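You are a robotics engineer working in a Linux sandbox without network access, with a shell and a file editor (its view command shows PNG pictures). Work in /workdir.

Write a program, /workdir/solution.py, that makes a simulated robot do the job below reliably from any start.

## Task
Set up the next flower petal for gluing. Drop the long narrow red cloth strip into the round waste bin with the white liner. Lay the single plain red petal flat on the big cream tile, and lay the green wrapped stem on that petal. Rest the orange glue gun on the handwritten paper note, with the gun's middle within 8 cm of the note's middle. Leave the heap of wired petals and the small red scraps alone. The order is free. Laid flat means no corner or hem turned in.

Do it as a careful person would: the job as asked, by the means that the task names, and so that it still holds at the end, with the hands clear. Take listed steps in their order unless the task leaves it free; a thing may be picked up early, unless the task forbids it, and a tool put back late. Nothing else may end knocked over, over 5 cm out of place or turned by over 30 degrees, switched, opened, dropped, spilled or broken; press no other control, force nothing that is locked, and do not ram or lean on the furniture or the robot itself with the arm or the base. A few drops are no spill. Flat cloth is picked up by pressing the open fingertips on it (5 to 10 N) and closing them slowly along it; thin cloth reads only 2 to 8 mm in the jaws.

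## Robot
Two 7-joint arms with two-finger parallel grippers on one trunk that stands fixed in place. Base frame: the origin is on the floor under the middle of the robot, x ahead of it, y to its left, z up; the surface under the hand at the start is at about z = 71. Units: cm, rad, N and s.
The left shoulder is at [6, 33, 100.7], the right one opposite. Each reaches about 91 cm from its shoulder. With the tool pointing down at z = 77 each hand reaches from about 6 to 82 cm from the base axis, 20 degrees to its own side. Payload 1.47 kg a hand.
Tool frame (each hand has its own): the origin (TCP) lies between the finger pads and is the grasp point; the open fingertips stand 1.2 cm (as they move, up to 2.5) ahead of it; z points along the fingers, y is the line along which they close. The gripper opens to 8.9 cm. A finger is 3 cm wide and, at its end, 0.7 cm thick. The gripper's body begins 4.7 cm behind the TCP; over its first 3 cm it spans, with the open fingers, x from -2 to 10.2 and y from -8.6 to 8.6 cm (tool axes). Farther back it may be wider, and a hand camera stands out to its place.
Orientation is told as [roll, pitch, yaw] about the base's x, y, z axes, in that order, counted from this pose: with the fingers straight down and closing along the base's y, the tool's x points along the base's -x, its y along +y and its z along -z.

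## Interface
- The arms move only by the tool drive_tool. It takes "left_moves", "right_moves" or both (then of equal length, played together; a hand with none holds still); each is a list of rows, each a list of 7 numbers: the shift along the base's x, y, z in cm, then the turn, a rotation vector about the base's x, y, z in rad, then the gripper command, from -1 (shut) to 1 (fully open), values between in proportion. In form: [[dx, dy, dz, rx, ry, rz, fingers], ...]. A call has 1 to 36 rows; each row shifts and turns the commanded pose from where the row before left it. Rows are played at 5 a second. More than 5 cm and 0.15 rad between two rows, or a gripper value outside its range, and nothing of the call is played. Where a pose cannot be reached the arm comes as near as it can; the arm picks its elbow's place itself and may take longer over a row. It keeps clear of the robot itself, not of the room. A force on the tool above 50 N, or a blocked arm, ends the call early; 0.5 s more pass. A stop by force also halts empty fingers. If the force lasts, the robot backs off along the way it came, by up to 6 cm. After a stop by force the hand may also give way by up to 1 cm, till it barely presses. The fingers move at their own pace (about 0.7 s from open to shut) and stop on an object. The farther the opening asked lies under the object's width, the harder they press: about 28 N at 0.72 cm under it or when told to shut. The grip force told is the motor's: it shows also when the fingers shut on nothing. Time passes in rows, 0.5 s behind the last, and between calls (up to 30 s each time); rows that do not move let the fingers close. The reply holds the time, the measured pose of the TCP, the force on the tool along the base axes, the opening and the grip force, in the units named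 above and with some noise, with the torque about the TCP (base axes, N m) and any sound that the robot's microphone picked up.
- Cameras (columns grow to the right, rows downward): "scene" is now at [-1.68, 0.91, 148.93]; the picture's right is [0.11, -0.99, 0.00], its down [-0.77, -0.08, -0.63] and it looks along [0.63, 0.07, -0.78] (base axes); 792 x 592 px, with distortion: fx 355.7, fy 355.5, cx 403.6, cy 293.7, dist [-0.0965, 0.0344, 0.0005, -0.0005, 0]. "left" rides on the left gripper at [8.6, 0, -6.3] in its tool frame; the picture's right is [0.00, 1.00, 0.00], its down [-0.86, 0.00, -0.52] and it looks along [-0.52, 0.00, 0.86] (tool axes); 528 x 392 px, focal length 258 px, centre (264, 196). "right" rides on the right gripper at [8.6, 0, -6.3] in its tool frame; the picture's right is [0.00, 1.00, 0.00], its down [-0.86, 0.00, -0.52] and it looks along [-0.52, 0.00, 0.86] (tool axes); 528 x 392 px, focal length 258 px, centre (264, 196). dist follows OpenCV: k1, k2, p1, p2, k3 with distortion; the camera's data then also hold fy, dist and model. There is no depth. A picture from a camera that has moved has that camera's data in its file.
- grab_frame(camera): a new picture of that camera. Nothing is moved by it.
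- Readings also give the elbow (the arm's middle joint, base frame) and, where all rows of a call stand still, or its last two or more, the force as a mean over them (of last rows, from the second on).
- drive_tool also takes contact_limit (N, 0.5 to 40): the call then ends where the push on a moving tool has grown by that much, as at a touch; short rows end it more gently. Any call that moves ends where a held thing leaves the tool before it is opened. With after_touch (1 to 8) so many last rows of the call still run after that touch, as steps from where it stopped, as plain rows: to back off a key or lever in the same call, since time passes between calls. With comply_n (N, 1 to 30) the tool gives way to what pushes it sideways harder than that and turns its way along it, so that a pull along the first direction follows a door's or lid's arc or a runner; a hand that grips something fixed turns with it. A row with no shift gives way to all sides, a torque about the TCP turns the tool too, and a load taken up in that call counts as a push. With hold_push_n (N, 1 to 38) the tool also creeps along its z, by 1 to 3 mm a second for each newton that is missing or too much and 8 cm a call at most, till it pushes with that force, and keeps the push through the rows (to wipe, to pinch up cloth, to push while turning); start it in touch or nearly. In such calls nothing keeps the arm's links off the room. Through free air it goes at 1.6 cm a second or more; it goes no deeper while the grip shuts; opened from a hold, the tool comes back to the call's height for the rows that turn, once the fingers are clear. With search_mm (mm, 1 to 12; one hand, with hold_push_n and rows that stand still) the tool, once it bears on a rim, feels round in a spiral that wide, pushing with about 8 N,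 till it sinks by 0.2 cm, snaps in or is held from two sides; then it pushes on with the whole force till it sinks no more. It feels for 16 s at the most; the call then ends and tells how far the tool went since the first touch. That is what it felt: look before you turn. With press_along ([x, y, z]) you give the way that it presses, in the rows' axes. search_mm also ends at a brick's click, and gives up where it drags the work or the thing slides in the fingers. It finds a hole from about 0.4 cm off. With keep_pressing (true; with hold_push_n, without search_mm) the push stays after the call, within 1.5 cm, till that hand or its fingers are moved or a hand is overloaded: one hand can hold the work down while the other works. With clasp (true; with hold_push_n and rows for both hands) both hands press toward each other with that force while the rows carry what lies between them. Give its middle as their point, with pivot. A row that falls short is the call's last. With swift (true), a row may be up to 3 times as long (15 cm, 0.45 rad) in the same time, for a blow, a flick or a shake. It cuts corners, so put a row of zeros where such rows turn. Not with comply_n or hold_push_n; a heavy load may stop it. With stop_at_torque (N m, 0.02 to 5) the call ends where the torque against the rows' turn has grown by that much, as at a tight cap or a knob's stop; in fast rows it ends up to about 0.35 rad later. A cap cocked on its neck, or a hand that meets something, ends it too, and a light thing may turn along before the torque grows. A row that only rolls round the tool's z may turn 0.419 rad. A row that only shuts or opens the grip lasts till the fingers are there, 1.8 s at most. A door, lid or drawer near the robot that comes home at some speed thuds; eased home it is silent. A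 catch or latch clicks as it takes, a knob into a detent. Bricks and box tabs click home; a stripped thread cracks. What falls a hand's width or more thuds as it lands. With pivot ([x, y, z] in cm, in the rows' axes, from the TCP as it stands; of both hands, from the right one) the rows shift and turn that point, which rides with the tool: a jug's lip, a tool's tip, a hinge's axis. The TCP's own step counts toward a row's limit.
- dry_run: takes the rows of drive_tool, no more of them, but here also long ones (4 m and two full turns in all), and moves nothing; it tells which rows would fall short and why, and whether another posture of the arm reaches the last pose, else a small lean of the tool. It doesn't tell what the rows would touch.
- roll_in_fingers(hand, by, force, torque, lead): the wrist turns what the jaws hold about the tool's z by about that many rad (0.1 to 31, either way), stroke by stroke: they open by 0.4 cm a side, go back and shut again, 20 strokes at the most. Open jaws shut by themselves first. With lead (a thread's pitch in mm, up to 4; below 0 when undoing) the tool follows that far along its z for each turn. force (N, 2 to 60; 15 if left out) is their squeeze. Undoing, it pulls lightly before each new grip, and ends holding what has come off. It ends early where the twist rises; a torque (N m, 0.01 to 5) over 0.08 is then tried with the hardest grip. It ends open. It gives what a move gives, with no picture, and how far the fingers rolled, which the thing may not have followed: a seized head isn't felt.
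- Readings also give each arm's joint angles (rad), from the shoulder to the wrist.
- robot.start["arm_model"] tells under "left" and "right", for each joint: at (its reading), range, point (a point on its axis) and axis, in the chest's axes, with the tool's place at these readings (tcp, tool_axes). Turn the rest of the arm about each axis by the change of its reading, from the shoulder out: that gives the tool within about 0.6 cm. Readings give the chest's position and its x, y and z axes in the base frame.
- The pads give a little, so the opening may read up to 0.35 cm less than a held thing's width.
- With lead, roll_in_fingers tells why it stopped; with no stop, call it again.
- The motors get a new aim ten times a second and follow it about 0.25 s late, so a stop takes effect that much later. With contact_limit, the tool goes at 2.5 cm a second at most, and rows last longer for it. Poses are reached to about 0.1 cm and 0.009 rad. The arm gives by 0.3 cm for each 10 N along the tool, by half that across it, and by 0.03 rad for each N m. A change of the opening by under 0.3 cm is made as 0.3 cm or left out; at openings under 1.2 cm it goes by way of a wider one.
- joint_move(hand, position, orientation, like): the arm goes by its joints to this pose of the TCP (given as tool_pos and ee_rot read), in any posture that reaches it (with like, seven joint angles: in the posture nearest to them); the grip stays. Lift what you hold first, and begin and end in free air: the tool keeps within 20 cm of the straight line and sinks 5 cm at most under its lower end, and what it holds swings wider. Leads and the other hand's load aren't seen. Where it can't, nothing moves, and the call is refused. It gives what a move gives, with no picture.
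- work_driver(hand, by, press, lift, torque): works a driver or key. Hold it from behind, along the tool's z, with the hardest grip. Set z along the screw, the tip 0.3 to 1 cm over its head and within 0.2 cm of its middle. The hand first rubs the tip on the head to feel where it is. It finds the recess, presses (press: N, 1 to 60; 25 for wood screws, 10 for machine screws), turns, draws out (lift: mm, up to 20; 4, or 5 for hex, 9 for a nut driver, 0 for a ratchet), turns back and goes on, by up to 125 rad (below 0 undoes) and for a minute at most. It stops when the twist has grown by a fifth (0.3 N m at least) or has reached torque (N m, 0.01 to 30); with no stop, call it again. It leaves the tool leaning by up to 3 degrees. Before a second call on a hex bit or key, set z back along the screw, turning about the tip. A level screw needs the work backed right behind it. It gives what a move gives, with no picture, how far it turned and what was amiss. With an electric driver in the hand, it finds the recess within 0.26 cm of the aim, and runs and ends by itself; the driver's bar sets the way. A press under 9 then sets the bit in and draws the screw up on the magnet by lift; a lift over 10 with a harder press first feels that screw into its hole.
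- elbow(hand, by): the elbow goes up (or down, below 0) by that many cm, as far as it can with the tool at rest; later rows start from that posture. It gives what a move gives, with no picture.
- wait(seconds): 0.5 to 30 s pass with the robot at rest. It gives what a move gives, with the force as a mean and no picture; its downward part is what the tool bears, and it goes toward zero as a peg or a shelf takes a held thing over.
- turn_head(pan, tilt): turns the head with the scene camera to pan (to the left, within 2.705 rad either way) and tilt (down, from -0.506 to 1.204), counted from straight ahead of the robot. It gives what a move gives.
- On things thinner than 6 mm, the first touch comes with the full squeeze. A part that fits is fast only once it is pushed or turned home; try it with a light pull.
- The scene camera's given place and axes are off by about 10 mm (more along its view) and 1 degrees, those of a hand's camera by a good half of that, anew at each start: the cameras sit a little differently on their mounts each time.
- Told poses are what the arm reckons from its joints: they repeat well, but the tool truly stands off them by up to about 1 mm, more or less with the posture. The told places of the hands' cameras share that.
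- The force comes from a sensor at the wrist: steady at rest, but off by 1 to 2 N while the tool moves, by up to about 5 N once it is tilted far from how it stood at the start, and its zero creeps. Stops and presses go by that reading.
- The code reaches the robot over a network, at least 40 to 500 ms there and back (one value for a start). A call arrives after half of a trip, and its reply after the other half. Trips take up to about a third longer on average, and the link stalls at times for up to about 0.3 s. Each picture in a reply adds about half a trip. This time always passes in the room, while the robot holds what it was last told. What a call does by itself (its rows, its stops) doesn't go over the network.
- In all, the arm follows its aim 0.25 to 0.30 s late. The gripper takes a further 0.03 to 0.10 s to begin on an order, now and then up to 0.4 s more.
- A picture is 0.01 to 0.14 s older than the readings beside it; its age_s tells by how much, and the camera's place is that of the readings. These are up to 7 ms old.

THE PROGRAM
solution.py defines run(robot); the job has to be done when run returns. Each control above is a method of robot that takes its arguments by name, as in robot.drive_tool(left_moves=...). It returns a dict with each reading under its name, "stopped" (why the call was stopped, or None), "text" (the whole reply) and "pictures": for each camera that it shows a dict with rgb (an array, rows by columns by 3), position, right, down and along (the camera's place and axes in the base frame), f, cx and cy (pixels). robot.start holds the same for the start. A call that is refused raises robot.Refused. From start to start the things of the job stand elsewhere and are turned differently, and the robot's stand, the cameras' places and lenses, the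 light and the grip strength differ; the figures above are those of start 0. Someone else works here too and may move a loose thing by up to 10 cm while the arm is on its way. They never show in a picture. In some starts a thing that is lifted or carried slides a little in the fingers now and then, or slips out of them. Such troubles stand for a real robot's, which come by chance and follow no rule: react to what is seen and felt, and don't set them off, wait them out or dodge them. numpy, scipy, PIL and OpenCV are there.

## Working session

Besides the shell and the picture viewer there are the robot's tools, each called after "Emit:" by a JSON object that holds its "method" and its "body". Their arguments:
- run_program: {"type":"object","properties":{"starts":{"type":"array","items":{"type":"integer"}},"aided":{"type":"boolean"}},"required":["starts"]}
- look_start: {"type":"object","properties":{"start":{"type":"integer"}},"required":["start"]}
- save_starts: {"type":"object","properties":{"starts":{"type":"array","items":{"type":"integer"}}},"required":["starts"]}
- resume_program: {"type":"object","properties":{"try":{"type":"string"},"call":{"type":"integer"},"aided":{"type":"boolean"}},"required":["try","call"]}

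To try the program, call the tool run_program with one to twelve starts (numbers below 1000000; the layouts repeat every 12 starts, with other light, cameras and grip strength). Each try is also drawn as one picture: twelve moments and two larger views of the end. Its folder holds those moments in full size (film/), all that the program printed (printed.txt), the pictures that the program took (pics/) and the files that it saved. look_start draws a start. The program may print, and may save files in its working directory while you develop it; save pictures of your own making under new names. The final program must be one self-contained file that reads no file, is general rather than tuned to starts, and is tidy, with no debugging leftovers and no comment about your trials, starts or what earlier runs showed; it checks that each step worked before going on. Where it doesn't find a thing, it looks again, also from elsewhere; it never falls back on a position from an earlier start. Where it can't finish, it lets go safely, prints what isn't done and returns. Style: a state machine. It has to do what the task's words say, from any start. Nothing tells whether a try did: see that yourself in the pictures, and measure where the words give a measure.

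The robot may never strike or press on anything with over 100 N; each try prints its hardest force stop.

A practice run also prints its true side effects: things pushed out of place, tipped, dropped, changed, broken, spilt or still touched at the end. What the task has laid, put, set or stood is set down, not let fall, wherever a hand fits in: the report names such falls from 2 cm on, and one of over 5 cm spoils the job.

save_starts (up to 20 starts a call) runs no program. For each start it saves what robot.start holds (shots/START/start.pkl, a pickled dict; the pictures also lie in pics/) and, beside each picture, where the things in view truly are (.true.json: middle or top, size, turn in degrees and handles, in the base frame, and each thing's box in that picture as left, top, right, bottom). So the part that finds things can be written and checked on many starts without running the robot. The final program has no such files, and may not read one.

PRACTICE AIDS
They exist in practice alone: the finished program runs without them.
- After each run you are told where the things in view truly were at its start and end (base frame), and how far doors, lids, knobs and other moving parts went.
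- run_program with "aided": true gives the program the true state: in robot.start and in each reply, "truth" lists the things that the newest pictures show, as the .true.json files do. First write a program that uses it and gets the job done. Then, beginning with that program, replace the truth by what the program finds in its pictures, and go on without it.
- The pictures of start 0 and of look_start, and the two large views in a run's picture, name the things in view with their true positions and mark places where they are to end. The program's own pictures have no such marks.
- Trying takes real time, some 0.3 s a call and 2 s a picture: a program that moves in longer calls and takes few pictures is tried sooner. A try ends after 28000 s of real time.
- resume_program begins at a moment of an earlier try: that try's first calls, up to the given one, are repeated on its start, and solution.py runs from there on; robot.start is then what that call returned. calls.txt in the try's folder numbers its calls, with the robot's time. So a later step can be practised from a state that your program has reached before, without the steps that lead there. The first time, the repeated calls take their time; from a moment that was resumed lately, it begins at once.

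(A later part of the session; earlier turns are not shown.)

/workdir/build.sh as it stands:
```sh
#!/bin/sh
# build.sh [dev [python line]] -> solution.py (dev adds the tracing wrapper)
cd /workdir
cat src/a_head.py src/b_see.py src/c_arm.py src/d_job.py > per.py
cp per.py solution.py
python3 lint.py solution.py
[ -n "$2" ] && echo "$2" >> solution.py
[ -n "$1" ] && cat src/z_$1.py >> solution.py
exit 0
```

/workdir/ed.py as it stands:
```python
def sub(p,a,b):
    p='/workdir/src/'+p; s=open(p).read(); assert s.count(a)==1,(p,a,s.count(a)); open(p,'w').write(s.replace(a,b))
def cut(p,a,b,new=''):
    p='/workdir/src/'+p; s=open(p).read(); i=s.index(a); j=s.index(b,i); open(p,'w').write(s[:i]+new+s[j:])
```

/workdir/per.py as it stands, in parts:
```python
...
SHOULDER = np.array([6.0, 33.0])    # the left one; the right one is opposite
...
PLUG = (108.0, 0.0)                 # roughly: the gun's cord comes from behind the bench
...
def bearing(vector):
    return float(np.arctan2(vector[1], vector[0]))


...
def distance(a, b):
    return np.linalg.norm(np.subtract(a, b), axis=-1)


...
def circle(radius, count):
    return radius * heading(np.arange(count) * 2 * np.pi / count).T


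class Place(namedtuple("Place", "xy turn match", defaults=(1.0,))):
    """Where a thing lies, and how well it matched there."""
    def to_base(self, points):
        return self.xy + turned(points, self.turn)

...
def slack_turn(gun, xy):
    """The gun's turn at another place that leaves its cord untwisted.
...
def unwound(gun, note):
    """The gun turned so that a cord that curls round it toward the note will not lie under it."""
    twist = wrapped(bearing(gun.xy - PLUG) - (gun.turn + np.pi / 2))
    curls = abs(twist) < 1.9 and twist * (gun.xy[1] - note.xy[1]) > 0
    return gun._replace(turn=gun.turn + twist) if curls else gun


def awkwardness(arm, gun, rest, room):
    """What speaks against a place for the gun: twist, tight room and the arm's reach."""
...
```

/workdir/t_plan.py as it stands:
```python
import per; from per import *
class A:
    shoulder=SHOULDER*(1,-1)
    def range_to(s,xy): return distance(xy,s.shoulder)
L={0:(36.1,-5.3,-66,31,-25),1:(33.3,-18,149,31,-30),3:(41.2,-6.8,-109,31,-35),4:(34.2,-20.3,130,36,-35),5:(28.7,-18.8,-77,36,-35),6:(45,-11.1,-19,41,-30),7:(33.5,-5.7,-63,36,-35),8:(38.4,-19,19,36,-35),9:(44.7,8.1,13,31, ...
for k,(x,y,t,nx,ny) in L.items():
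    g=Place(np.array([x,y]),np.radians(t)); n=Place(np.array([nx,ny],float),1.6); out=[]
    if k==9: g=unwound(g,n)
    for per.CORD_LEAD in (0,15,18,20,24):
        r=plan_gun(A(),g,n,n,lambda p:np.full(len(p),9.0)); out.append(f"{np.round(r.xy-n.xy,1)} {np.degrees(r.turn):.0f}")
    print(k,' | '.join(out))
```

```bash
cd /workdir && cat src/a_head.py
```

```text
"""Set up the next flower petal for gluing.

A state machine surveys the bench with the head camera, picks the first step that is
not done, aims with a hand camera, does the step, checks it and surveys again.
The order is strip, petal, stem, glue gun. Units are cm, rad and N, in the base frame.
"""
import itertools
from collections import Counter, namedtuple

import cv2
import numpy as np
from scipy import ndimage, optimize
from scipy.spatial.transform import Rotation

# The robot.
SHOULDER = np.array([6.0, 33.0])    # the left one; the right one is opposite
UPRIGHT_REACH = 70.0                # from a shoulder, with the fingers straight down
LEANING_REACH = 84.0
NEAREST_REACH = 24.0
PLATFORM_X = 16.0                   # front edge of the plate that the arms stand on
FULL_OPENING = 8.88
FINGER_WIDTH = 3.0
TIP_CLEARANCE = 0.5                 # over the surface, when a rigid thing is taken
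GAPS = {"strip": (0.06, 1.0), "petal": (0.06, 1.0), "stem": (1.5, 2.2), "gun": (2.4, 3.7)}
PARKED_JOINTS = [-0.1, -0.4, 0.0, 2.27, 0.0, 1.26, -1.68]

# The bench.
BENCH_CORNERS = (14, -62), (108, 62)
TABLE_Z = 71.0
TILE_Z = 72.7
CLEAR_Z = 88.0                      # a hand at this height is clear of everything
PLUG = (108.0, 0.0)                 # roughly: the gun's cord comes from behind the bench
TILE_SIDE = 40.0
BIN_RADIUS = 10.6
LINER_RADIUS = 9.3
BIN_MOUTH_RADIUS = 7.5

# The things, each in its own axes about its middle.
STRIP_INSET = 3.8                   # from its nearer end to where it is best pinched
NOTE_SIZE = (19.8, 15.1)
STEM_LENGTH = 19.5
STEM_WIDTH = 2.1
STEM_AXIS = [(x, 0.0) for x in np.linspace(-0.5, 0.5, 11) * STEM_LENGTH]
PETAL_OUTLINE = [                   # x runs to the scalloped edge
    (0.3, -8.4), (-2.9, -7.3), (-9.0, -3.3), (-9.2, 0.9), (-7.5, 3.5), (-4.4, 6.4),
    (-1.2, 8.1), (1.7, 8.6), (2.9, 8.3), (4.3, 6.9), (7.8, 4.6), (8.3, 3.4),
    (8.3, 0.0), (7.4, -1.6), (8.1, -3.7), (6.4, -4.9), (5.6, -6.7), (3.5, -8.0)]
PETAL_GRIP = (3.5, 0.0)
GUN_OUTLINE = [                     # the orange shell; x runs along the barrel to the nozzle
    (-5.8, 4.0), (-5.3, 4.45), (-3.3, 4.45), (-2.75, 4.0), (-2.7, -0.8), (-2.1, -2.2),
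    (0.5, -2.7), (3.7, -3.6), (3.7, -5.1), (0.5, -5.7), (-6.2, -5.7), (-6.2, -3.1),
    (-5.45, -1.7)]
GUN_STICK = [(x, -4.25) for x in np.linspace(-23.3, -6.2, 12)]
GUN_GRIP = (-4.3, 3.3)              # low on the handle, away from the trigger and the switch
GUN_THICKNESS = 2.6
HANDLE_WIDTH = 3.0
CORD_LEAD = 20.0                    # how far out the stiff cord follows the handle
LOW_CARRY = [(0.0, 3.3), (1.0, 3.3)]            # shares of the way, and heights there
ARCHED_CARRY = [(0.0, 20.0), (0.33, 20.0), (0.6, 17.0), (0.8, 11.0), (1.0, 4.5)]

STEPS = {
    "strip": "drop the strip into the bin",
    "petal": "lay the petal flat on the tile",
    "stem": "lay the stem on the petal",
    "gun": "rest the glue gun on the note",
}
ATTEMPTS_PER_STEP = 8
MOST_SETBACKS = 25


class Setback(Exception):
    """Something went wrong that a fresh look and another attempt may mend."""


# ---------------------------------------------------------------- geometry

def heading(angle):
    return np.array([np.cos(angle), np.sin(angle)])


def bearing(vector):
    return float(np.arctan2(vector[1], vector[0]))


def turned(points, angle):
    cos, sin = np.cos(angle), np.sin(angle)
    return np.asarray(points, float) @ np.array([[cos, sin], [-sin, cos]])


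def wrapped(angle, period=2 * np.pi):
    return (angle + period / 2) % period - period / 2


def distance(a, b):
    return np.linalg.norm(np.subtract(a, b), axis=-1)


def rectangle(length, width):
    return np.array([(-1, -1), (1, -1), (1, 1), (-1, 1)]) * (length / 2, width / 2)


def circle(radius, count):
    return radius * heading(np.arange(count) * 2 * np.pi / count).T


class Place(namedtuple("Place", "xy turn match", defaults=(1.0,))):
    """Where a thing lies, and how well it matched there."""

    def to_base(self, points):
        return self.xy + turned(points, self.turn)

    def to_own(self, points):
        return turned(np.subtract(points, self.xy), -self.turn)
```

```bash
cd /workdir && sed -n 1,70p src/d_job.py && diff <(cat src/a_head.py src/b_see.py src/c_arm.py src/d_job.py) tmp/v4.py; cat t_plan.py >/dev/null; python3 t_plan.py; ls runs | tail -30
```

```text
# ---------------------------------------------------------------- planning

FINDERS = {"bin": find_bin, "note": find_note, "gun": find_gun,
           "tile": find_tile, "petal": find_petal, "stem": find_stem}
NEEDS = {"strip": ("strip", "bin"), "petal": ("petal", "tile"),
         "stem": ("stem", "petal", "tile"), "gun": ("gun", "note")}


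def find_near(view, name, near):
    """A thing that a close view shows not far from where it is expected, or None."""
    if name == "petal":                         # the heap is as red, but lies farther off
        place = find_petal(view, distance(view.grid, near) > 14)
    else:
        place = FINDERS[name](view)
    return place if place and distance(place.xy, near) < 12 else None


def height_error(view, find, most):
    """How much lower than told a camera sits, judged by the size of a thing that it shows."""
    places = {height: find(view.raised(height)) for height in np.linspace(-most, most, 9)}
    matches = {height: place.match for height, place in places.items()
               if place and place.match > 0.8}
    return max(matches, key=matches.get, default=0.0)


def tile_margin(tile, points):
    """How far points lie inside the tile's edge."""
    return TILE_SIDE / 2 - np.abs(tile.to_own(points)).max(axis=-1)


def has_strayed(note, home, most_shift=3.0, most_turn=0.3):
    return (distance(note.xy, home.xy) > most_shift
            or abs(wrapped(note.turn - home.turn, np.pi)) > most_turn)


def carried_along(thing, support, goal):
    """Where a thing comes to lie when the sheet under it is slid to a goal."""
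    turn = wrapped(goal.turn - support.turn, np.pi)
    return Place(goal.xy + turned(thing.xy - support.xy, turn), thing.turn + turn)


def slack_turn(gun, xy):
    """The gun's turn at another place that leaves its cord untwisted.

    The stiff cord comes from behind the bench and turns the gun back if it is set down in
    another way than by a swing about the plug.
    """
    return gun.turn + wrapped(bearing(xy - PLUG) - bearing(gun.xy - PLUG))


def unwound(gun, note):
    """The gun turned so that a cord that curls round it toward the note will not lie under it."""
    twist = wrapped(bearing(gun.xy - PLUG) - (gun.turn + np.pi / 2))
    curls = abs(twist) < 1.9 and twist * (gun.xy[1] - note.xy[1]) > 0
    return gun._replace(turn=gun.turn + twist) if curls else gun


def awkwardness(arm, gun, rest, room):
    """What speaks against a place for the gun: twist, tight room and the arm's reach."""
    twist = rest.turn - slack_turn(gun, rest.xy)
    parts = np.vstack([GUN_OUTLINE, GUN_STICK])
    nearest_x = np.array([Place(rest.xy, rest.turn - share * twist).to_base(parts)[:, 0].min()
                          for share in (0.0, 0.5, 1.0)])
    stretch = arm.range_to(rest.to_base(GUN_GRIP))
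    return (8 * abs(twist) + np.maximum(0, PLATFORM_X + 3.5 - nearest_x).sum()
            + 2 * max(0, 2 - room(rest.to_base(parts)).min())
            + 5 * max(0, NEAREST_REACH - stretch, stretch - UPRIGHT_REACH))


def plan_gun(arm, gun, note, home, room):
57d56
< CORD_LEAD = 20.0                    # how far out the stiff cord follows the handle
680,686c679
<     """A place for the gun on the note that is also good once a strayed note is home again.
< 
<     The cord is to swing little. Where it runs from the handle straight toward the plug, it
<     swings less if the handle keeps pointing at where it lay.
<     """
<     straight = max(np.cos(gun.turn + np.pi / 2 - bearing(PLUG - gun.xy)), 0)
<     lead = (0.0, CORD_LEAD * straight)
---
>     """A place for the gun on the note that is also good once a strayed note is home again."""
692,693c685,686
<             swing = abs(rest.to_base(lead)[1] - gun.to_base(lead)[1])
<             cost = 0.08 * offset @ offset + 0.7 * swing + awkwardness(arm, gun, rest, room)
---
>             cost = 0.08 * offset @ offset + 0.7 * abs(xy[1] - gun.xy[1])    # spare the cord's swing
>             cost += awkwardness(arm, gun, rest, room)
0 [3.9 2.2] -63 | [3.9 2.2] -58 | [3.9 2.2] -58 | [3.9 2.2] -58 | [4.3 1.2] -57
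1 [0.  4.5] 154 | [0.  4.5] 154 | [0.  4.5] 154 | [0.  4.5] 154 | [0.  4.5] 154
3 [0.  4.5] -93 | [0. 3.] -72 | [1.2 4.3] -68 | [1.2 4.3] -68 | [1.2 4.3] -68
4 [0.  4.5] 138 | [0.  4.5] 138 | [0.  4.5] 138 | [0.  4.5] 138 | [0.  4.5] 138
5 [0.  4.5] -67 | [0. 3.] -56 | [1.2 4.3] -52 | [1.2 4.3] -52 | [1.2 4.3] -52
6 [2.2 3.9] -7 | [2.2 3.9] -7 | [2.2 3.9] -7 | [2.2 3.9] -7 | [2.2 3.9] -7
7 [3.9 2.2] -42 | [3.9 2.2] -42 | [3.9 2.2] -42 | [3.9 2.2] -42 | [3.9 2.2] -42
8 [2.2 3.9] 28 | [2.2 3.9] 28 | [2.2 3.9] 28 | [2.2 3.9] 28 | [2.2 3.9] 28
9 [0.  4.5] 105 | [0.  4.5] 105 | [0.  4.5] 105 | [0.  4.5] 105 | [0.  4.5] 105
10 [2.2 3.9] 101 | [2.2 3.9] 101 | [2.2 3.9] 101 | [2.2 3.9] 101 | [2.2 3.9] 101
036_start5
036_start7
036_start9
037_start2
037_start9
038_start179265
038_start247904
038_start392922
038_start402973
038_start46816
038_start565118
038_start585982
038_start733565
038_start738983
038_start82759
038_start834879
038_start980928
039_start179265
040_start0
040_start15
040_start3
040_start5
040_start834879
041_start15
041_start3
041_start834879
042_start3
043_start834879
044_start3
045_start834879
```

```bash
cd /workdir && sed -n 145,700p src/d_job.py
```

```text
    def merit(option):
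        grip, cost = option
        room = view.sample(clearance, grip.to_base(sweep))
        return room.min() + room.mean() - cost - sum(distance(grip.xy, xy) < 2.5 for xy in misses)

    return max(options, key=merit)[0]


def plan_strip_grip(arm, view, near, misses):
    """Where to pinch the strip: in reach, and clear of the cord, of edges and of other things."""
    patch = min(narrow_patches(view, view.reddish), default=None,
                key=lambda patch: distance(grip_on_strip(patch, arm.shoulder).xy, near))
    if patch is None or distance(patch.points, near).min() > 6:
        raise Setback("the strip is not where it was")
    options = []
    for inset in STRIP_INSET + np.arange(-1, 11):
        grip = grip_on_strip(patch, arm.shoulder, inset)
        beyond = max(arm.range_to(grip.xy) - LEANING_REACH + 1, 0)
        options.append((grip, 0.05 * abs(inset - STRIP_INSET) + 3 * beyond))
    others = view.cord() | view.red | view.green | view.opened(view.orange, 0.4)
    return best_grip(view, others & ~view.grown(patch.mask, 0.4), arm.opening, options, misses)


def plan_petal_grip(arm, view, petal, misses):
    """Where to pinch the petal: on bare cloth, and best a little toward its scalloped edge."""
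    spots = petal.to_base(list(itertools.product(np.arange(-3.5, 4.6), np.arange(-4, 4.1))))
    costs = (0.3 * distance(spots, petal.to_base(PETAL_GRIP))
             + np.maximum(arm.range_to(spots) - UPRIGHT_REACH - 1, 0) / 2)
    options = [(Place(spot, petal.turn), cost) for spot, cost in zip(spots, costs)]
    return best_grip(view, ~view.red, arm.opening, options, misses)


def plan_stem_grip(arm, view, stem, misses):
    """Where to take the stem clear of the cord, and the end that the cord lies over, if any."""
    along, across = np.moveaxis(stem.to_own(view.grid), 2, 0)
    shadow = np.abs(np.abs(across) - 1.3) < 0.6     # along its sides, and much like the cord
    cord = view.cord() & ~shadow
    crossings = along[cord & (np.abs(across) < 0.4) & (np.abs(along) < STEM_LENGTH / 2 - 0.6)]
    spots = np.arange(-6.5, 6.6, 0.5)
    costs = 0.15 * np.abs(spots)
    if crossings.size:
        first, last = crossings.min(), crossings.max()
        costs += 0.5 * np.maximum(0, 6 - np.maximum(first - spots, spots - last))
    options = [(Place(stem.to_base((x, 0)), stem.turn), cost) for x, cost in zip(spots, costs)]
    grip = best_grip(view, cord, arm.opening, options, misses)
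    if crossings.size == 0:
        return grip, None
    side = np.sign(crossings.mean() - stem.to_own(grip.xy)[0])
    return grip, stem.to_base((side * STEM_LENGTH / 2, 0))


def plan_release(arm, stem, hand, goal):
    """Where the hand that holds the stem lets go, to leave it on a goal either way round."""
    options = []
    for turn in goal.turn + np.array([0, np.pi]):
        spot = Place(goal.xy, turn).to_base(stem.to_own(hand.xy))
        middle = arm.middle_yaw(spot)
        swing = wrapped(hand.turn + turn - stem.turn - middle)
        beyond = max(arm.range_to(spot) - UPRIGHT_REACH, 0)
        cost = 2 * beyond + abs(swing) + 10 * (abs(swing) > 2.8)
        options.append((cost, Place(spot + beyond * heading(middle), middle + swing)))
    return min(options, key=lambda option: option[0])[1]


def plan_stem_aside(view, tile):
    """A free place for the stem on the table in front of the tile."""
    clearance = view.depth_in(~(view.coloured | view.pale | view.cord()))
    spots = tile.xy + list(itertools.product(np.arange(-46, -33, 2), np.arange(-20, 13, 2)))
    places = [Place(spot, turn) for spot in spots for turn in (0.0, np.pi / 2)]
    return max(places, key=lambda place: view.sample(clearance, place.to_base(STEM_AXIS)).min())


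# ---------------------------------------------------------------- the job

class Job:
    """The state machine. Each state is a method that returns the next one."""

    def __init__(self, robot):
        self.robot = robot
        self.left, self.right = Arm(robot, "left"), Arm(robot, "right")
        self.done = set()
        self.attempts = Counter()
        self.setbacks = 0
        self.head_error = None      # how much lower than told the head camera seems to sit
        self.overview = None        # the head camera's last map of the bench
        self.places = {}            # where that survey found the things
        self.clutter = None         # the heap and the scraps, on that map
        self.misses = []            # where the last grips came up wrong
        self.empty_bin = None       # its place and a view of it, until it is looked into again
        self.strip_let_go = False
        self.note_home = None       # where the note lay before the gun was first moved
        self.goal = None            # where the thing in hand is to go
        self.goal_view = None       # how that place looked beforehand
        self.release = None         # where, and at what yaw, the hand is to let go of it
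        self.carry = LOW_CARRY      # how the gun is to get there

    def run(self):
        state = self.survey
        while state is not None:
            try:
                state = state()
            except (Setback, self.robot.Refused) as trouble:
                print(f"Setback in {state.__name__}: {trouble}")
                self.setbacks += 1
                state = self.recover if self.setbacks <= MOST_SETBACKS else self.finish

    # ------------------------------------------------------------ looking

    def head_view(self, pan):
        self.robot.turn_head(pan=pan, tilt=0.95)
        picture = self.robot.grab_frame(camera="scene")["pictures"]["scene"]
        view = TopView(picture, *BENCH_CORNERS, TABLE_Z + 1.0, 4)
        if self.head_error is None:     # part of it is tilt, which tells less on near things
            self.head_error = 0.7 * height_error(view, find_tile, 7.0)
        return view.raised(self.head_error)

    def other_views(self):
        """The bench as it looks from elsewhere."""
        yield self.head_view(0.4)
        yield self.head_view(-0.4)
        for (x, lean), arm in itertools.product(((74, 0.55), (52, 0.2)), (self.right, self.left)):
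            xy = np.array([x, 17.0 * arm.sign])
            arm.point_at(xy, TABLE_Z, arm.middle_yaw(xy), lean, back=38.0)
            picture = arm.picture()
            arm.park()
            yield TopView(picture, *BENCH_CORNERS, TABLE_Z + 1.0, 4)

    def find_strip(self, view, clutter):
        """Where to take the strip: it is known by its shape, or as red that is out of place."""
        red = view.red
        if "bin" in self.places:
            red = red & (distance(view.grid, self.places["bin"].xy) > BIN_MOUTH_RADIUS)
        patch = find_whole_strip(view, red)
        if patch is None and clutter.any():
            in_reach = view.grid[..., 0] < SHOULDER[0] + LEANING_REACH
            strays = narrow_patches(view, red & in_reach & ~clutter)
            patch = max(strays, key=lambda stray: stray.area, default=None)
        return patch and grip_on_strip(patch, self.right.shoulder)

    def locate(self, view, names, clutter=None):
        clutter = np.zeros_like(view.seen) if clutter is None else clutter
        finders = {**FINDERS, "strip": lambda view: self.find_strip(view, clutter),
                   "petal": lambda view: find_petal(view, clutter)}
        for name in names:
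            place = finders[name](view)
            if place and place.match >= self.places.get(name, place).match:
                self.places[name] = place
        alike = [name for name in ("bin", "note") if name in self.places]
        if len(alike) == 2 and distance(self.places["bin"].xy, self.places["note"].xy) < 10:
            del self.places[min(alike, key=lambda name: self.places[name].match)]

    def remember_clutter(self):
        """Remember the red cloth that is neither the strip nor the petal."""
        view = self.overview
        strip = find_whole_strip(view, view.red)
        if self.clutter is None and strip and "petal" in self.places:
            petal = view.polygon(self.places["petal"].to_base(PETAL.outline))
            self.clutter = view.grown(view.red & ~strip.mask & ~view.grown(petal, 1.5), 1.0)

    def surface_z(self, xy):
        tile = self.places.get("tile")
        return TILE_Z if tile and tile_margin(tile, xy) > -4 else TABLE_Z

    def identify(self, view, name, near):
        place = find_near(view, name, near)
        if place is None:
            raise Setback(f"the {name} is not where it was")
        return place

    def sight(self, arm, name, near, z, yaw, lean=0.0):
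        """Find a thing with a hand camera; returns its place and the view."""
        arm.point_at(near, z, yaw, lean)
        view = arm.look(near, z)
        return self.identify(view, name, near), view

    def aim(self, arm, name, near, z):
        """Find a thing from straight above, and look again if it lies off to one side."""
        for _ in range(2):
            yaw, lean = arm.stance(Place(near, bearing(near - arm.shoulder)), UPRIGHT_REACH - 3)
            place, view = self.sight(arm, name, near, z, yaw, lean)
            if distance(place.xy, near) < 3.5:
                break
            near = place.xy
        return place, view

    def aim_twice(self, arm, name, near, z):
        """Find a thing from opposite sides, which also tells where the camera truly sits."""
        yaw = arm.middle_yaw(near) - arm.sign * np.pi / 2
        rough, view = self.sight(arm, name, near, z, yaw)
        lower = height_error(view, lambda raised: find_near(raised, name, rough.xy), 2.0)
        arm.camera_shift[2] = np.clip(arm.camera_shift[2] - lower, -1.5, 1.5)
        first, _ = self.sight(arm, name, rough.xy, z, yaw)
        second, view = self.sight(arm, name, first.xy, z, yaw + arm.sign * np.pi)
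        error = turned((second.xy - first.xy) / 2, -arm.yaw)
        if distance(arm.camera_shift[:2], error) > 1.8:
            raise Setback(f"the {name} moved between two looks")
        arm.camera_shift[:2] -= error
        shifted = view.picture["position"] + (*(first.xy - second.xy) / 2, 0)
        view = view.renewed({**view.picture, "position": shifted})
        return second._replace(xy=(first.xy + second.xy) / 2), view

    def confirm(self, arm, name, colour, xy, before):
        """From close by, make sure that a thing still lies as it did in an earlier view."""
        most = 0.12 if name == "gun" else 0.25      # the gun's switch leaves little play
        if changed_share(before, before.renewed(arm.picture()), colour, xy) > most:
            raise Setback(f"the {name} has moved")

    def room_around(self, blocked, name, place):
        """The clearance at points, from the overview brought into line with a closer look."""
        clearance = self.overview.depth_in(~blocked)
        shift = self.places[name].xy - place.xy
        return lambda points: self.overview.sample(clearance, points + shift)

    # ------------------------------------------------------------ choosing

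    def survey(self):
        self.left.park()
        self.right.park()
        self.overview = self.head_view(0.0)
        self.places = {}
        self.locate(self.overview, [*FINDERS, "strip"], self.clutter)
        self.remember_clutter()
        missing = {name for step in STEPS if step not in self.done for name in NEEDS[step]
                   if name not in self.places}
        views = self.other_views()
        while missing and (view := next(views, None)):
            self.locate(view, missing)
            missing -= {name for name, place in self.places.items() if place.match > 0.7}
        if self.strip_let_go and "strip" not in self.places:
            self.done.add("strip")              # let go over the bin, and nowhere else to be seen
        self.reopen_disturbed()
        return self.choose

    def reopen_disturbed(self):
        """Take steps up again whose result no longer holds."""
        gun, note, tile, petal, stem = map(self.places.get,
                                           ("gun", "note", "tile", "petal", "stem"))
        if gun and note and distance(gun.xy, note.xy) > 7.5:
            self.done.discard("gun")
        if petal and tile and tile_margin(tile, petal.to_base(PETAL.outline)).min() < -1.5:
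            self.done -= {"petal", "stem"}
        if stem and petal and distance(stem.xy, petal.xy) > 6.0:
            self.done.discard("stem")

    def stem_in_the_way(self):
        """Whether the stem lies on the tile or on the petal before the petal is laid."""
        if "stem" not in self.places:
            return False
        axis = self.places["stem"].to_base(STEM_AXIS)
        return (tile_margin(self.places["tile"], axis).max() > 2.0
                or distance(axis, self.places["petal"].xy).min() < 7.0)

    def choose(self):
        if self.empty_bin and "strip" not in self.places:
            return self.check_strip             # it may have slipped into the bin
        first_states = {"strip": self.take_strip, "petal": self.take_petal,
                        "stem": self.take_stem, "gun": self.take_gun}
        for step, state in first_states.items():
            if step in self.done or self.attempts[step] >= ATTEMPTS_PER_STEP:
                continue
            if step == "stem" and "petal" not in self.done:
                continue
            if all(name in self.places for name in NEEDS[step]):
                self.attempts[step] += 1
                return self.take_stem if step == "petal" and self.stem_in_the_way() else state
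        return self.finish

    def recover(self):
        self.left.put_back()
        self.right.put_back()
        return self.survey

    def finish(self):
        for arm in (self.left, self.right):
            try:
                arm.put_back()
            except (Setback, self.robot.Refused) as trouble:
                print(f"The {arm.side} hand could not get clear: {trouble}")
        for step, words in STEPS.items():
            print(f"{'Done' if step in self.done else 'NOT DONE'}: {words}")

    # ------------------------------------------------------------ the strip

    def take_strip(self):
        self.strip_let_go = False
        if self.right.range_to(self.places["strip"].xy) > LEANING_REACH + 2:
            return self.fetch_strip_nearer
        self.empty_bin = self.aim_twice(self.right, "bin", self.places["bin"].xy, TILE_Z)
        if not self.pinch_strip(self.right):
            return self.fetch_strip_nearer
        return self.drop_strip

    def pinch_strip(self, arm):
        """Pinch the strip and lift it; tells whether it was in this arm's reach."""
        near = self.places["strip"]
        z = self.surface_z(near.xy)
        arm.opening = 3.5
        yaw, lean = arm.stance(near)
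        arm.point_at(near.xy, z, yaw, max(lean, 0.3))
        view = arm.look(near.xy, z)
        grip = plan_strip_grip(arm, view, near.xy, self.misses)
        if arm.range_to(grip.xy) > LEANING_REACH:
            return False
        yaw, lean = arm.stance(grip)
        arm.point_at(grip.xy, z, yaw, lean, back=7.0)
        self.confirm(arm, "strip", "red", grip.xy, view)
        self.misses.append(grip.xy)
        arm.pinch(grip.xy, z, yaw, lean)
        arm.check_load("strip")
        arm.move(arm.position + (*4 * np.sin(lean) * heading(yaw), 13), pace=1.5)
        arm.check_load("strip")
        self.misses.clear()
        return True

    def fetch_strip_nearer(self):
        """The left hand lays the strip on the tile's corner that the right hand reaches best."""
        arm = self.left
        self.right.park()
        if "tile" not in self.places or not self.pinch_strip(arm):
            raise Setback("neither hand reaches the strip")
        spot = Place(self.places["tile"].xy - (12.0, 10.0), 0.0)
        arm.move([*spot.xy + (6.0, 0.0), CLEAR_Z], lean=0.4, pace=2.0)
        arm.move([*spot.xy, TILE_Z + 4.5], *arm.stance(spot), pace=1.0)
        arm.set_down(TILE_Z + 1.0)
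        arm.rise_to(CLEAR_Z)
        return self.survey

    def drop_strip(self):
        arm, middle = self.right, self.empty_bin[0].xy
        if arm.position[1] > middle[1] + 25:    # go round the scraps, not over them
            arm.move([middle[0] - 12, middle[1] + 22, CLEAR_Z], lean=0.0, pace=2.0)
        yaw = arm.middle_yaw(middle)
        over = middle + 1.5 * heading(yaw)      # the long end hangs out under the camera
        arm.move([*over, CLEAR_Z], yaw, 0.0, pace=2.0)
        arm.check_load("strip")
        arm.move([*over, TILE_Z + 4.0], pace=1.5)
        arm.check_load("strip")
        arm.work_fingers([5.0] * 6)
        arm.taken_at = None
        self.strip_let_go = True
        arm.rise_to(CLEAR_Z)
        return self.check_strip

    def check_strip(self):
        """There is more red in the bin than before, and none hangs over its rim."""
        (place, before), self.empty_bin = self.empty_bin, None
        arm, middle = self.right, place.xy
        arm.point_at(middle, TILE_Z, arm.middle_yaw(middle) - np.pi / 2)
        after = before.renewed(arm.picture())
        radius = distance(after.grid, middle)
        fresh = after.coloured & ~before.grown(before.coloured, 0.4) & before.seen
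        on_rim = fresh & after.red & (np.abs(radius - LINER_RADIUS) < 1.5)
        if after.area(fresh & (radius < BIN_MOUTH_RADIUS)) < 0.5 or after.area(on_rim) > 1.0:
            raise Setback("the strip is not seen to lie in the bin")
        self.done.add("strip")
        return self.survey

    # ------------------------------------------------------------ the petal

    def take_petal(self):
        arm, near = self.left, self.places["petal"].xy
        z = self.surface_z(near)
        arm.opening = FULL_OPENING
        front = self.places["tile"].xy - (11.0, 0.0)
        arm.point_at(front, TILE_Z, arm.middle_yaw(front), 0.3, back=27.0)
        tile = self.identify(arm.look(front, TILE_Z, radius=33), "tile", self.places["tile"].xy)
        overview = self.overview
        self.goal = plan_petal(arm, tile, self.room_around(overview.cord(), "tile", tile))
        arm.opening = 3.0
        look = self.aim_twice if arm.range_to(near) < UPRIGHT_REACH - 5 else self.aim
        petal, view = look(arm, "petal", near, z)
        grip = plan_petal_grip(arm, view, petal, self.misses)
        yaw, lean = arm.stance(grip, UPRIGHT_REACH + 1)
        arm.point_at(grip.xy, z, yaw, lean, back=15.0)
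        arm.point_at(grip.xy, z, yaw, lean, back=6.5)
        self.confirm(arm, "petal", "red", grip.xy, view)
        self.misses.append(grip.xy)
        arm.pinch(grip.xy, z, yaw, lean)
        arm.check_load("petal")
        self.misses.clear()
        spot = self.goal.to_base(petal.to_own(grip.xy))
        yaw += self.goal.turn - petal.turn
        self.release = Place(spot, arm.middle_yaw(spot) + wrapped(yaw - arm.middle_yaw(spot)))
        return self.lay_petal

    def lay_petal(self):
        """Bring the petal down on a slant, so that it is drawn out as it meets the tile."""
        arm, spot, yaw = self.left, self.release.xy, self.release.turn
        high = TILE_Z + 11.0
        arm.move([*arm.position[:2], high], pace=1.5)
        arm.check_load("petal")
        arm.move([*spot + 4.0 * heading(arm.middle_yaw(spot)), high], yaw, 0.0, pace=2.5)
        arm.check_load("petal")
        arm.move([*spot, TILE_Z + 3.6], pace=1.0)
        arm.check_load("petal")
        arm.set_down(TILE_Z + 1.5)
        return self.smooth_petal

    def smooth_petal(self):
        """Spread the fingertips over what is left of the fold."""
        arm = self.left
        for xy, opening in ((self.release.xy, 2.5), (self.goal.xy, 1.3)):
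            arm.stroke_outward(xy, TILE_Z, opening)
        arm.rise_to(CLEAR_Z - 3, pace=1.5)
        return self.check_petal

    def inspect_petal(self, near):
        """Look at the petal on the tile; if it does not lie well, its step is open again."""
        self.left.opening = FULL_OPENING
        petal, view = self.aim(self.left, "petal", near, TILE_Z)
        fault = petal_fault(view, petal)
        if fault:
            self.done -= {"petal", "stem"}
            raise Setback(fault)
        return petal, view

    def check_petal(self):
        self.inspect_petal(self.goal.xy)
        self.done.add("petal")
        return self.survey

    # ------------------------------------------------------------ the stem

    def take_stem(self):
        """Take the stem, to lay it on the petal or, before that is laid, out of the way."""
        arm, near = self.left, self.places["stem"].xy
        if "petal" in self.done:
            self.goal, self.goal_view = self.inspect_petal(self.places["petal"].xy)
        else:
            self.goal = plan_stem_aside(self.overview, self.places["tile"])
        z = self.surface_z(near)
        arm.opening = STEM_WIDTH + 2.0
        stem, view = self.aim(arm, "stem", near, z + STEM_WIDTH / 2)
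        grip, covered_end = plan_stem_grip(arm, view, stem, self.misses)
        yaw, lean = arm.stance(grip, UPRIGHT_REACH + 1)
        arm.point_at(grip.xy, z, yaw, lean, back=15.0)
        arm.point_at(grip.xy, z, yaw, lean, back=7.5)
        self.confirm(arm, "stem", "green", grip.xy, view)
        self.misses.append(grip.xy)
        arm.grasp(grip.xy, self.surface_z(grip.xy), STEM_WIDTH)
        arm.check_load("stem")
        self.misses.clear()
        if covered_end is not None:
            arm.shed_cord(covered_end)
        self.release = plan_release(arm, stem, Place(grip.xy, yaw), self.goal)
        return self.lay_stem

    def lay_stem(self):
        arm = self.left
        grip_height = TIP_CLEARANCE + fingertip_lead(STEM_WIDTH)
        high = TILE_Z + grip_height + 2.3
        arm.rise_to(high, pace=0.8)
        arm.check_load("stem")
        arm.move([*self.release.xy, high], self.release.turn, pace=1.5, contact_limit=12)
        arm.check_load("stem")
        if "petal" in self.done:
            self.confirm(arm, "petal", "red", self.goal.xy, self.goal_view)
        arm.set_down(self.surface_z(self.goal.xy) + grip_height - 0.6)
        arm.rise_to(CLEAR_Z - 3)
        return self.check_stem if "petal" in self.done else self.survey

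    def check_stem(self):
        petal, view = self.inspect_petal(self.goal.xy)
        stem = find_stem(view.raised(STEM_WIDTH / 2))
        if stem is None or distance(stem.xy, petal.xy) > 4.5:
            raise Setback("the stem does not lie on the petal")
        self.done.add("stem")
        return self.survey

    # ------------------------------------------------------------ the glue gun

    def room_for_gun(self, note):
        overview = self.overview
        behind = overview.grid[..., 0] > self.places["note"].xy[0]
        blocked = behind & overview.coloured & ~overview.grown(overview.orange, 2) | overview.green
        if "bin" in self.places:
            blocked |= distance(overview.grid, self.places["bin"].xy) < BIN_RADIUS
        return self.room_around(overview.opened(blocked, 0.5), "note", note)

    def view_note(self, near):
        """The note, the gun if it lies there, and the view that shows them."""
        self.right.opening = FULL_OPENING
        note, view = self.aim(self.right, "note", near, TABLE_Z)
        gun = find_gun(view.raised(GUN_THICKNESS))
        return note, gun if gun and distance(gun.xy, note.xy) < 6.5 else None, view

    def take_gun(self):
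        arm = self.right
        note, gun, view = self.view_note(self.places["note"].xy)
        home = self.note_home or note
        if gun and has_strayed(note, home):
            return self.return_note
        arm.opening = HANDLE_WIDTH + 2.6
        near = self.places["gun"].xy
        z = self.surface_z(near) + GUN_THICKNESS
        gun, view = self.aim_twice(arm, "gun", near, z)
        arched = (distance(gun.xy, note.xy) > 24
                  and cord_across(self.overview, near, self.places["note"].xy))
        self.carry = ARCHED_CARRY if arched else LOW_CARRY
        rest = plan_gun(arm, unwound(gun, note) if arched else gun, note, home,
                        self.room_for_gun(note))
        grip, swing = gun.to_base(GUN_GRIP), wrapped(rest.turn - gun.turn)
        halfway = (grip + rest.to_base(GUN_GRIP)) / 2
        yaw = arm.yaw_across(halfway, gun.turn + np.pi / 2 + swing / 2) - swing / 2
        self.goal = note
        self.release = Place(rest.to_base(GUN_GRIP), yaw + swing)
        arm.point_at(grip, z, yaw, back=14.0)
        arm.point_at(grip, z, yaw, back=5.2)
        self.confirm(arm, "gun", "orange", grip, view)
        arm.grasp(grip, self.surface_z(grip), HANDLE_WIDTH)
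        arm.check_load("gun")
        self.note_home = home
        return self.rest_gun

    def rest_gun(self):
        """Carry the gun low, or its cord sweeps the scraps.

        Where a bight of the cord would push the note, the gun is first lifted and turned
        until the bight is past it.
        """
        arm = self.right
        start, yaw = arm.position, arm.yaw
        for share, height in self.carry:
            xy = start[:2] + share * (self.release.xy - start[:2])
            arm.move([*xy, start[2] + height], yaw + min(2 * share, 1) * (self.release.turn - yaw),
                     0.0, pace=1.5 if share else 0.8, contact_limit=12)
            arm.check_load("gun")
        arm.set_down(TABLE_Z + fingertip_lead(HANDLE_WIDTH) - 0.1)
        arm.rise_to(CLEAR_Z)
        return self.check_gun

    def return_note(self):
        """The cord may drag the note away; slide it home with the gun riding on it."""
        arm = self.right
        note, gun, view = self.view_note(self.places["note"].xy)
        if gun is None:
            raise Setback("the gun is no longer on the note")
        self.goal = plan_return(arm, gun, note, self.note_home, self.room_for_gun(note))
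        start, arm.opening = plan_press(arm, view, gun, note, self.goal)
        end = carried_along(start, note, self.goal)
        offset = arm.yaw_across(start.xy, (start.turn + end.turn) / 2) - (start.turn + end.turn) / 2
        start, end = (place._replace(turn=place.turn + offset) for place in (start, end))
        arm.point_at(start.xy, TABLE_Z, start.turn, back=15.0)
        arm.slide_sheet(start, end)
        arm.rise_to(CLEAR_Z)
        return self.check_gun

    def check_gun(self):
        self.robot.wait(seconds=2.0)            # the cord may still pull the gun round
        note, gun, _ = self.view_note(self.goal.xy)
        if gun is None:
            raise Setback("the gun is not near the note's middle")
        if gun.to_base(GUN_STICK)[:, 0].min() < PLATFORM_X + 0.8:
            raise Setback("the glue stick is too near the robot")
        if has_strayed(note, self.note_home, 3.5, 0.35):
```

```bash
cd /workdir && cat > t_plan2.py <<'E'
import per; from per import *
class A:
    shoulder=SHOULDER*(1,-1)
    def range_to(s,xy): return distance(xy,s.shoulder)
def plan(arm,gun,note,LEAD,K):
    room=lambda p:np.full(len(p),9.0)
    straight = max(np.cos(gun.turn + np.pi / 2 - bearing(PLUG - gun.xy)), 0)
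    lead=(0,LEAD*straight); options=[]
    for offset in np.vstack([(0, 0), circle(1.5, 8), circle(3.0, 16), circle(4.5, 24)]):
        xy = note.xy + offset
        for twist in np.radians(np.arange(-60, 61, 5)):
            rest = Place(xy, slack_turn(gun, xy) + twist)
            swing = abs(rest.to_base(lead)[1] - gun.to_base(lead)[1])
            pull = straight*max(distance(xy,PLUG)-distance(gun.xy,PLUG),0)
            cost = 0.08 * offset @ offset + 0.7 * swing + K*pull + awkwardness(arm, gun, rest, room)
            options.append((cost, rest))
    return min(options, key=lambda option: option[0])[1], straight
L={0:(36.1,-5.3,-66,31,-25),1:(33.3,-18,149,31,-30),3:(41.2,-6.8,-109,31,-35),33:(41.8,-6.4,-104,31,-35),4:(34.2,-20.3,130,36,-35),5:(28.7,-18.8,-77,36,-35),6:(45,-11.1,-19,41,-30),7:(33.5,-5.7,-63,36,-35),8:(38.4,-19,19,36,-35),9:(44.7,8.1,13,31,-25),10:(31.1,-7.2,87,31,-30)}
for k,(x,y,t,nx,ny) in L.items():
    g=Place(np.array([x,y]),np.radians(t)); n=Place(np.array([nx,ny],float),1.6); out=[]
    if k==9: g=unwound(g,n)
    for LEAD,K in ((0,0),(20,0),(20,1),(20,2),(25,1),(25,2),(30,1),(30,2),(40,1)):
        r,s=plan(A(),g,n,LEAD,K); out.append(f"{r.xy[0]-n.xy[0]:4.1f},{r.xy[1]-n.xy[1]:4.1f} {np.degrees(r.turn):4.0f}")
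    print(f"{k:2d} s={s:.2f}",' | '.join(out))
E
python3 t_plan2.py
```

```text
 0 s=0.94  3.9, 2.2  -63 |  3.9, 2.2  -58 |  4.3, 1.2  -57 |  4.3, 1.2  -57 |  4.3, 1.2  -57 |  4.3, 1.2  -57 |  4.3, 1.2  -57 |  4.3, 1.2  -57 |  4.3, 1.2  -52
 1 s=0.00  0.0, 4.5  154 |  0.0, 4.5  154 |  0.0, 4.5  154 |  0.0, 4.5  154 |  0.0, 4.5  154 |  0.0, 4.5  154 |  0.0, 4.5  154 |  0.0, 4.5  154 |  0.0, 4.5  154
 3 s=0.91  0.0, 4.5  -93 |  1.2, 4.3  -68 |  3.2, 3.2  -61 |  3.9, 2.2  -61 |  3.2, 3.2  -61 |  3.9, 2.2  -61 |  3.9, 2.2  -61 |  3.9, 2.2  -61 |  4.3, 1.2  -65
33 s=0.94  0.0, 4.5  -88 |  1.2, 4.3  -68 |  3.9, 2.2  -60 |  3.9, 2.2  -60 |  3.9, 2.2  -60 |  3.9, 2.2  -60 |  3.9, 2.2  -60 |  3.9, 2.2  -60 |  3.2, 3.2  -66
 4 s=0.00  0.0, 4.5  138 |  0.0, 4.5  138 |  0.0, 4.5  138 |  0.0, 4.5  138 |  0.0, 4.5  138 |  0.0, 4.5  138 |  0.0, 4.5  138 |  0.0, 4.5  138 |  0.0, 4.5  138
 5 s=1.00  0.0, 4.5  -67 |  1.2, 4.3  -52 |  1.2, 4.3  -52 |  1.2, 4.3  -52 |  3.2, 3.2  -46 |  3.2, 3.2  -46 |  1.2, 4.3  -52 |  1.2, 4.3  -52 |  1.1, 2.8  -56
 6 s=0.48  2.2, 3.9   -7 |  2.2, 3.9   -7 |  2.2, 3.9   -7 |  3.2, 3.2   -6 |  2.2, 3.9   -7 |  3.2, 3.2   -6 |  2.2, 3.9   -7 |  3.2, 3.2   -6 |  2.2, 3.9   -7
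 7 s=0.92  3.9, 2.2  -42 |  3.9, 2.2  -42 |  3.9, 2.2  -42 |  3.9, 2.2  -42 |  3.9, 2.2  -42 |  3.9, 2.2  -42 |  3.9, 2.2  -42 |  3.9, 2.2  -42 |  3.9, 2.2  -42
 8 s=0.00  2.2, 3.9   28 |  2.2, 3.9   28 |  2.2, 3.9   28 |  2.2, 3.9   28 |  2.2, 3.9   28 |  2.2, 3.9   28 |  2.2, 3.9   28 |  2.2, 3.9   28 |  2.2, 3.9   28
 9 s=0.00  0.0, 4.5  105 |  0.0, 4.5  105 |  0.0, 4.5  105 |  0.0, 4.5  105 |  0.0, 4.5  105 |  0.0, 4.5  105 |  0.0, 4.5  105 |  0.0, 4.5  105 |  0.0, 4.5  105
10 s=0.00  2.2, 3.9  101 |  2.2, 3.9  101 |  2.2, 3.9  101 |  2.2, 3.9  101 |  2.2, 3.9  101 |  2.2, 3.9  101 |  2.2, 3.9  101 |  2.2, 3.9  101 |  2.2, 3.9  101
```

```bash
cd /workdir && python3 - <<'E'
from ed import sub
sub('d_job.py','''    The cord is to swing little. Where it runs from the handle straight toward the plug, it
    swings less if the handle keeps pointing at where it lay.
''','''    The cord is to swing little. Where it runs from the handle straight toward the plug, it
    swings less if the handle keeps pointing at where it lay, and it has little slack to give.
''')
sub('d_job.py','''        xy = note.xy + offset
        for twist''','''        xy = note.xy + offset
        pull = straight * max(distance(xy, PLUG) - distance(gun.xy, PLUG), 0)
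        for twist''')
sub('d_job.py','''            cost = 0.08 * offset @ offset + 0.7 * swing + awkwardness(arm, gun, rest, room)
''','''            cost = 0.08 * offset @ offset + 0.7 * swing + 2 * pull
            cost += awkwardness(arm, gun, rest, room)
''')
E
./build.sh && tail -30 solution.py && python3 t_plan.py && cp solution.py tmp/v5.py
python3 -c "
import random
random.seed(77)
print([12*random.randrange(1000,83000)+3 for _ in range(3)])
print([12*random.randrange(1000,83000)+l for l in range(12)])"
```

```text
unused local contour in __init__
unused globals []
unused methods []
long lines []
        """The cord may drag the note away; slide it home with the gun riding on it."""
        arm = self.right
        note, gun, view = self.view_note(self.places["note"].xy)
        if gun is None:
            raise Setback("the gun is no longer on the note")
        self.goal = plan_return(arm, gun, note, self.note_home, self.room_for_gun(note))
        start, arm.opening = plan_press(arm, view, gun, note, self.goal)
        end = carried_along(start, note, self.goal)
        offset = arm.yaw_across(start.xy, (start.turn + end.turn) / 2) - (start.turn + end.turn) / 2
        start, end = (place._replace(turn=place.turn + offset) for place in (start, end))
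        arm.point_at(start.xy, TABLE_Z, start.turn, back=15.0)
        arm.slide_sheet(start, end)
        arm.rise_to(CLEAR_Z)
        return self.check_gun

    def check_gun(self):
        self.robot.wait(seconds=2.0)            # the cord may still pull the gun round
        note, gun, _ = self.view_note(self.goal.xy)
        if gun is None:
            raise Setback("the gun is not near the note's middle")
        if gun.to_base(GUN_STICK)[:, 0].min() < PLATFORM_X + 0.8:
            raise Setback("the glue stick is too near the robot")
        if has_strayed(note, self.note_home, 3.5, 0.35):
            raise Setback("the note has been dragged out of place")
        self.done.add("gun")
        return self.survey


def run(robot):
    Job(robot).run()
0 [3.9 2.2] -63 | [4.3 1.2] -57 | [4.3 1.2] -57 | [4.3 1.2] -57 | [4.3 1.2] -57
1 [0.  4.5] 154 | [0.  4.5] 154 | [0.  4.5] 154 | [0.  4.5] 154 | [0.  4.5] 154
3 [3.2 3.2] -91 | [3.9 2.2] -61 | [3.9 2.2] -61 | [3.9 2.2] -61 | [3.9 2.2] -61
4 [0.  4.5] 138 | [0.  4.5] 138 | [0.  4.5] 138 | [0.  4.5] 138 | [0.  4.5] 138
5 [0.  4.5] -67 | [0. 3.] -56 | [1.2 4.3] -52 | [1.2 4.3] -52 | [1.2 4.3] -52
6 [3.2 3.2] -6 | [3.2 3.2] -6 | [3.2 3.2] -6 | [3.2 3.2] -6 | [3.2 3.2] -6
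7 [3.9 2.2] -42 | [3.9 2.2] -42 | [3.9 2.2] -42 | [3.9 2.2] -42 | [3.9 2.2] -42
8 [2.2 3.9] 28 | [2.2 3.9] 28 | [2.2 3.9] 28 | [2.2 3.9] 28 | [2.2 3.9] 28
9 [0.  4.5] 105 | [0.  4.5] 105 | [0.  4.5] 105 | [0.  4.5] 105 | [0.  4.5] 105
10 [2.2 3.9] 101 | [2.2 3.9] 101 | [2.2 3.9] 101 | [2.2 3.9] 101 | [2.2 3.9] 101
[409503, 524607, 322347]
[390252, 315757, 192974, 471783, 761056, 889493, 973542, 386047, 240812, 886341, 799414, 15827]
```

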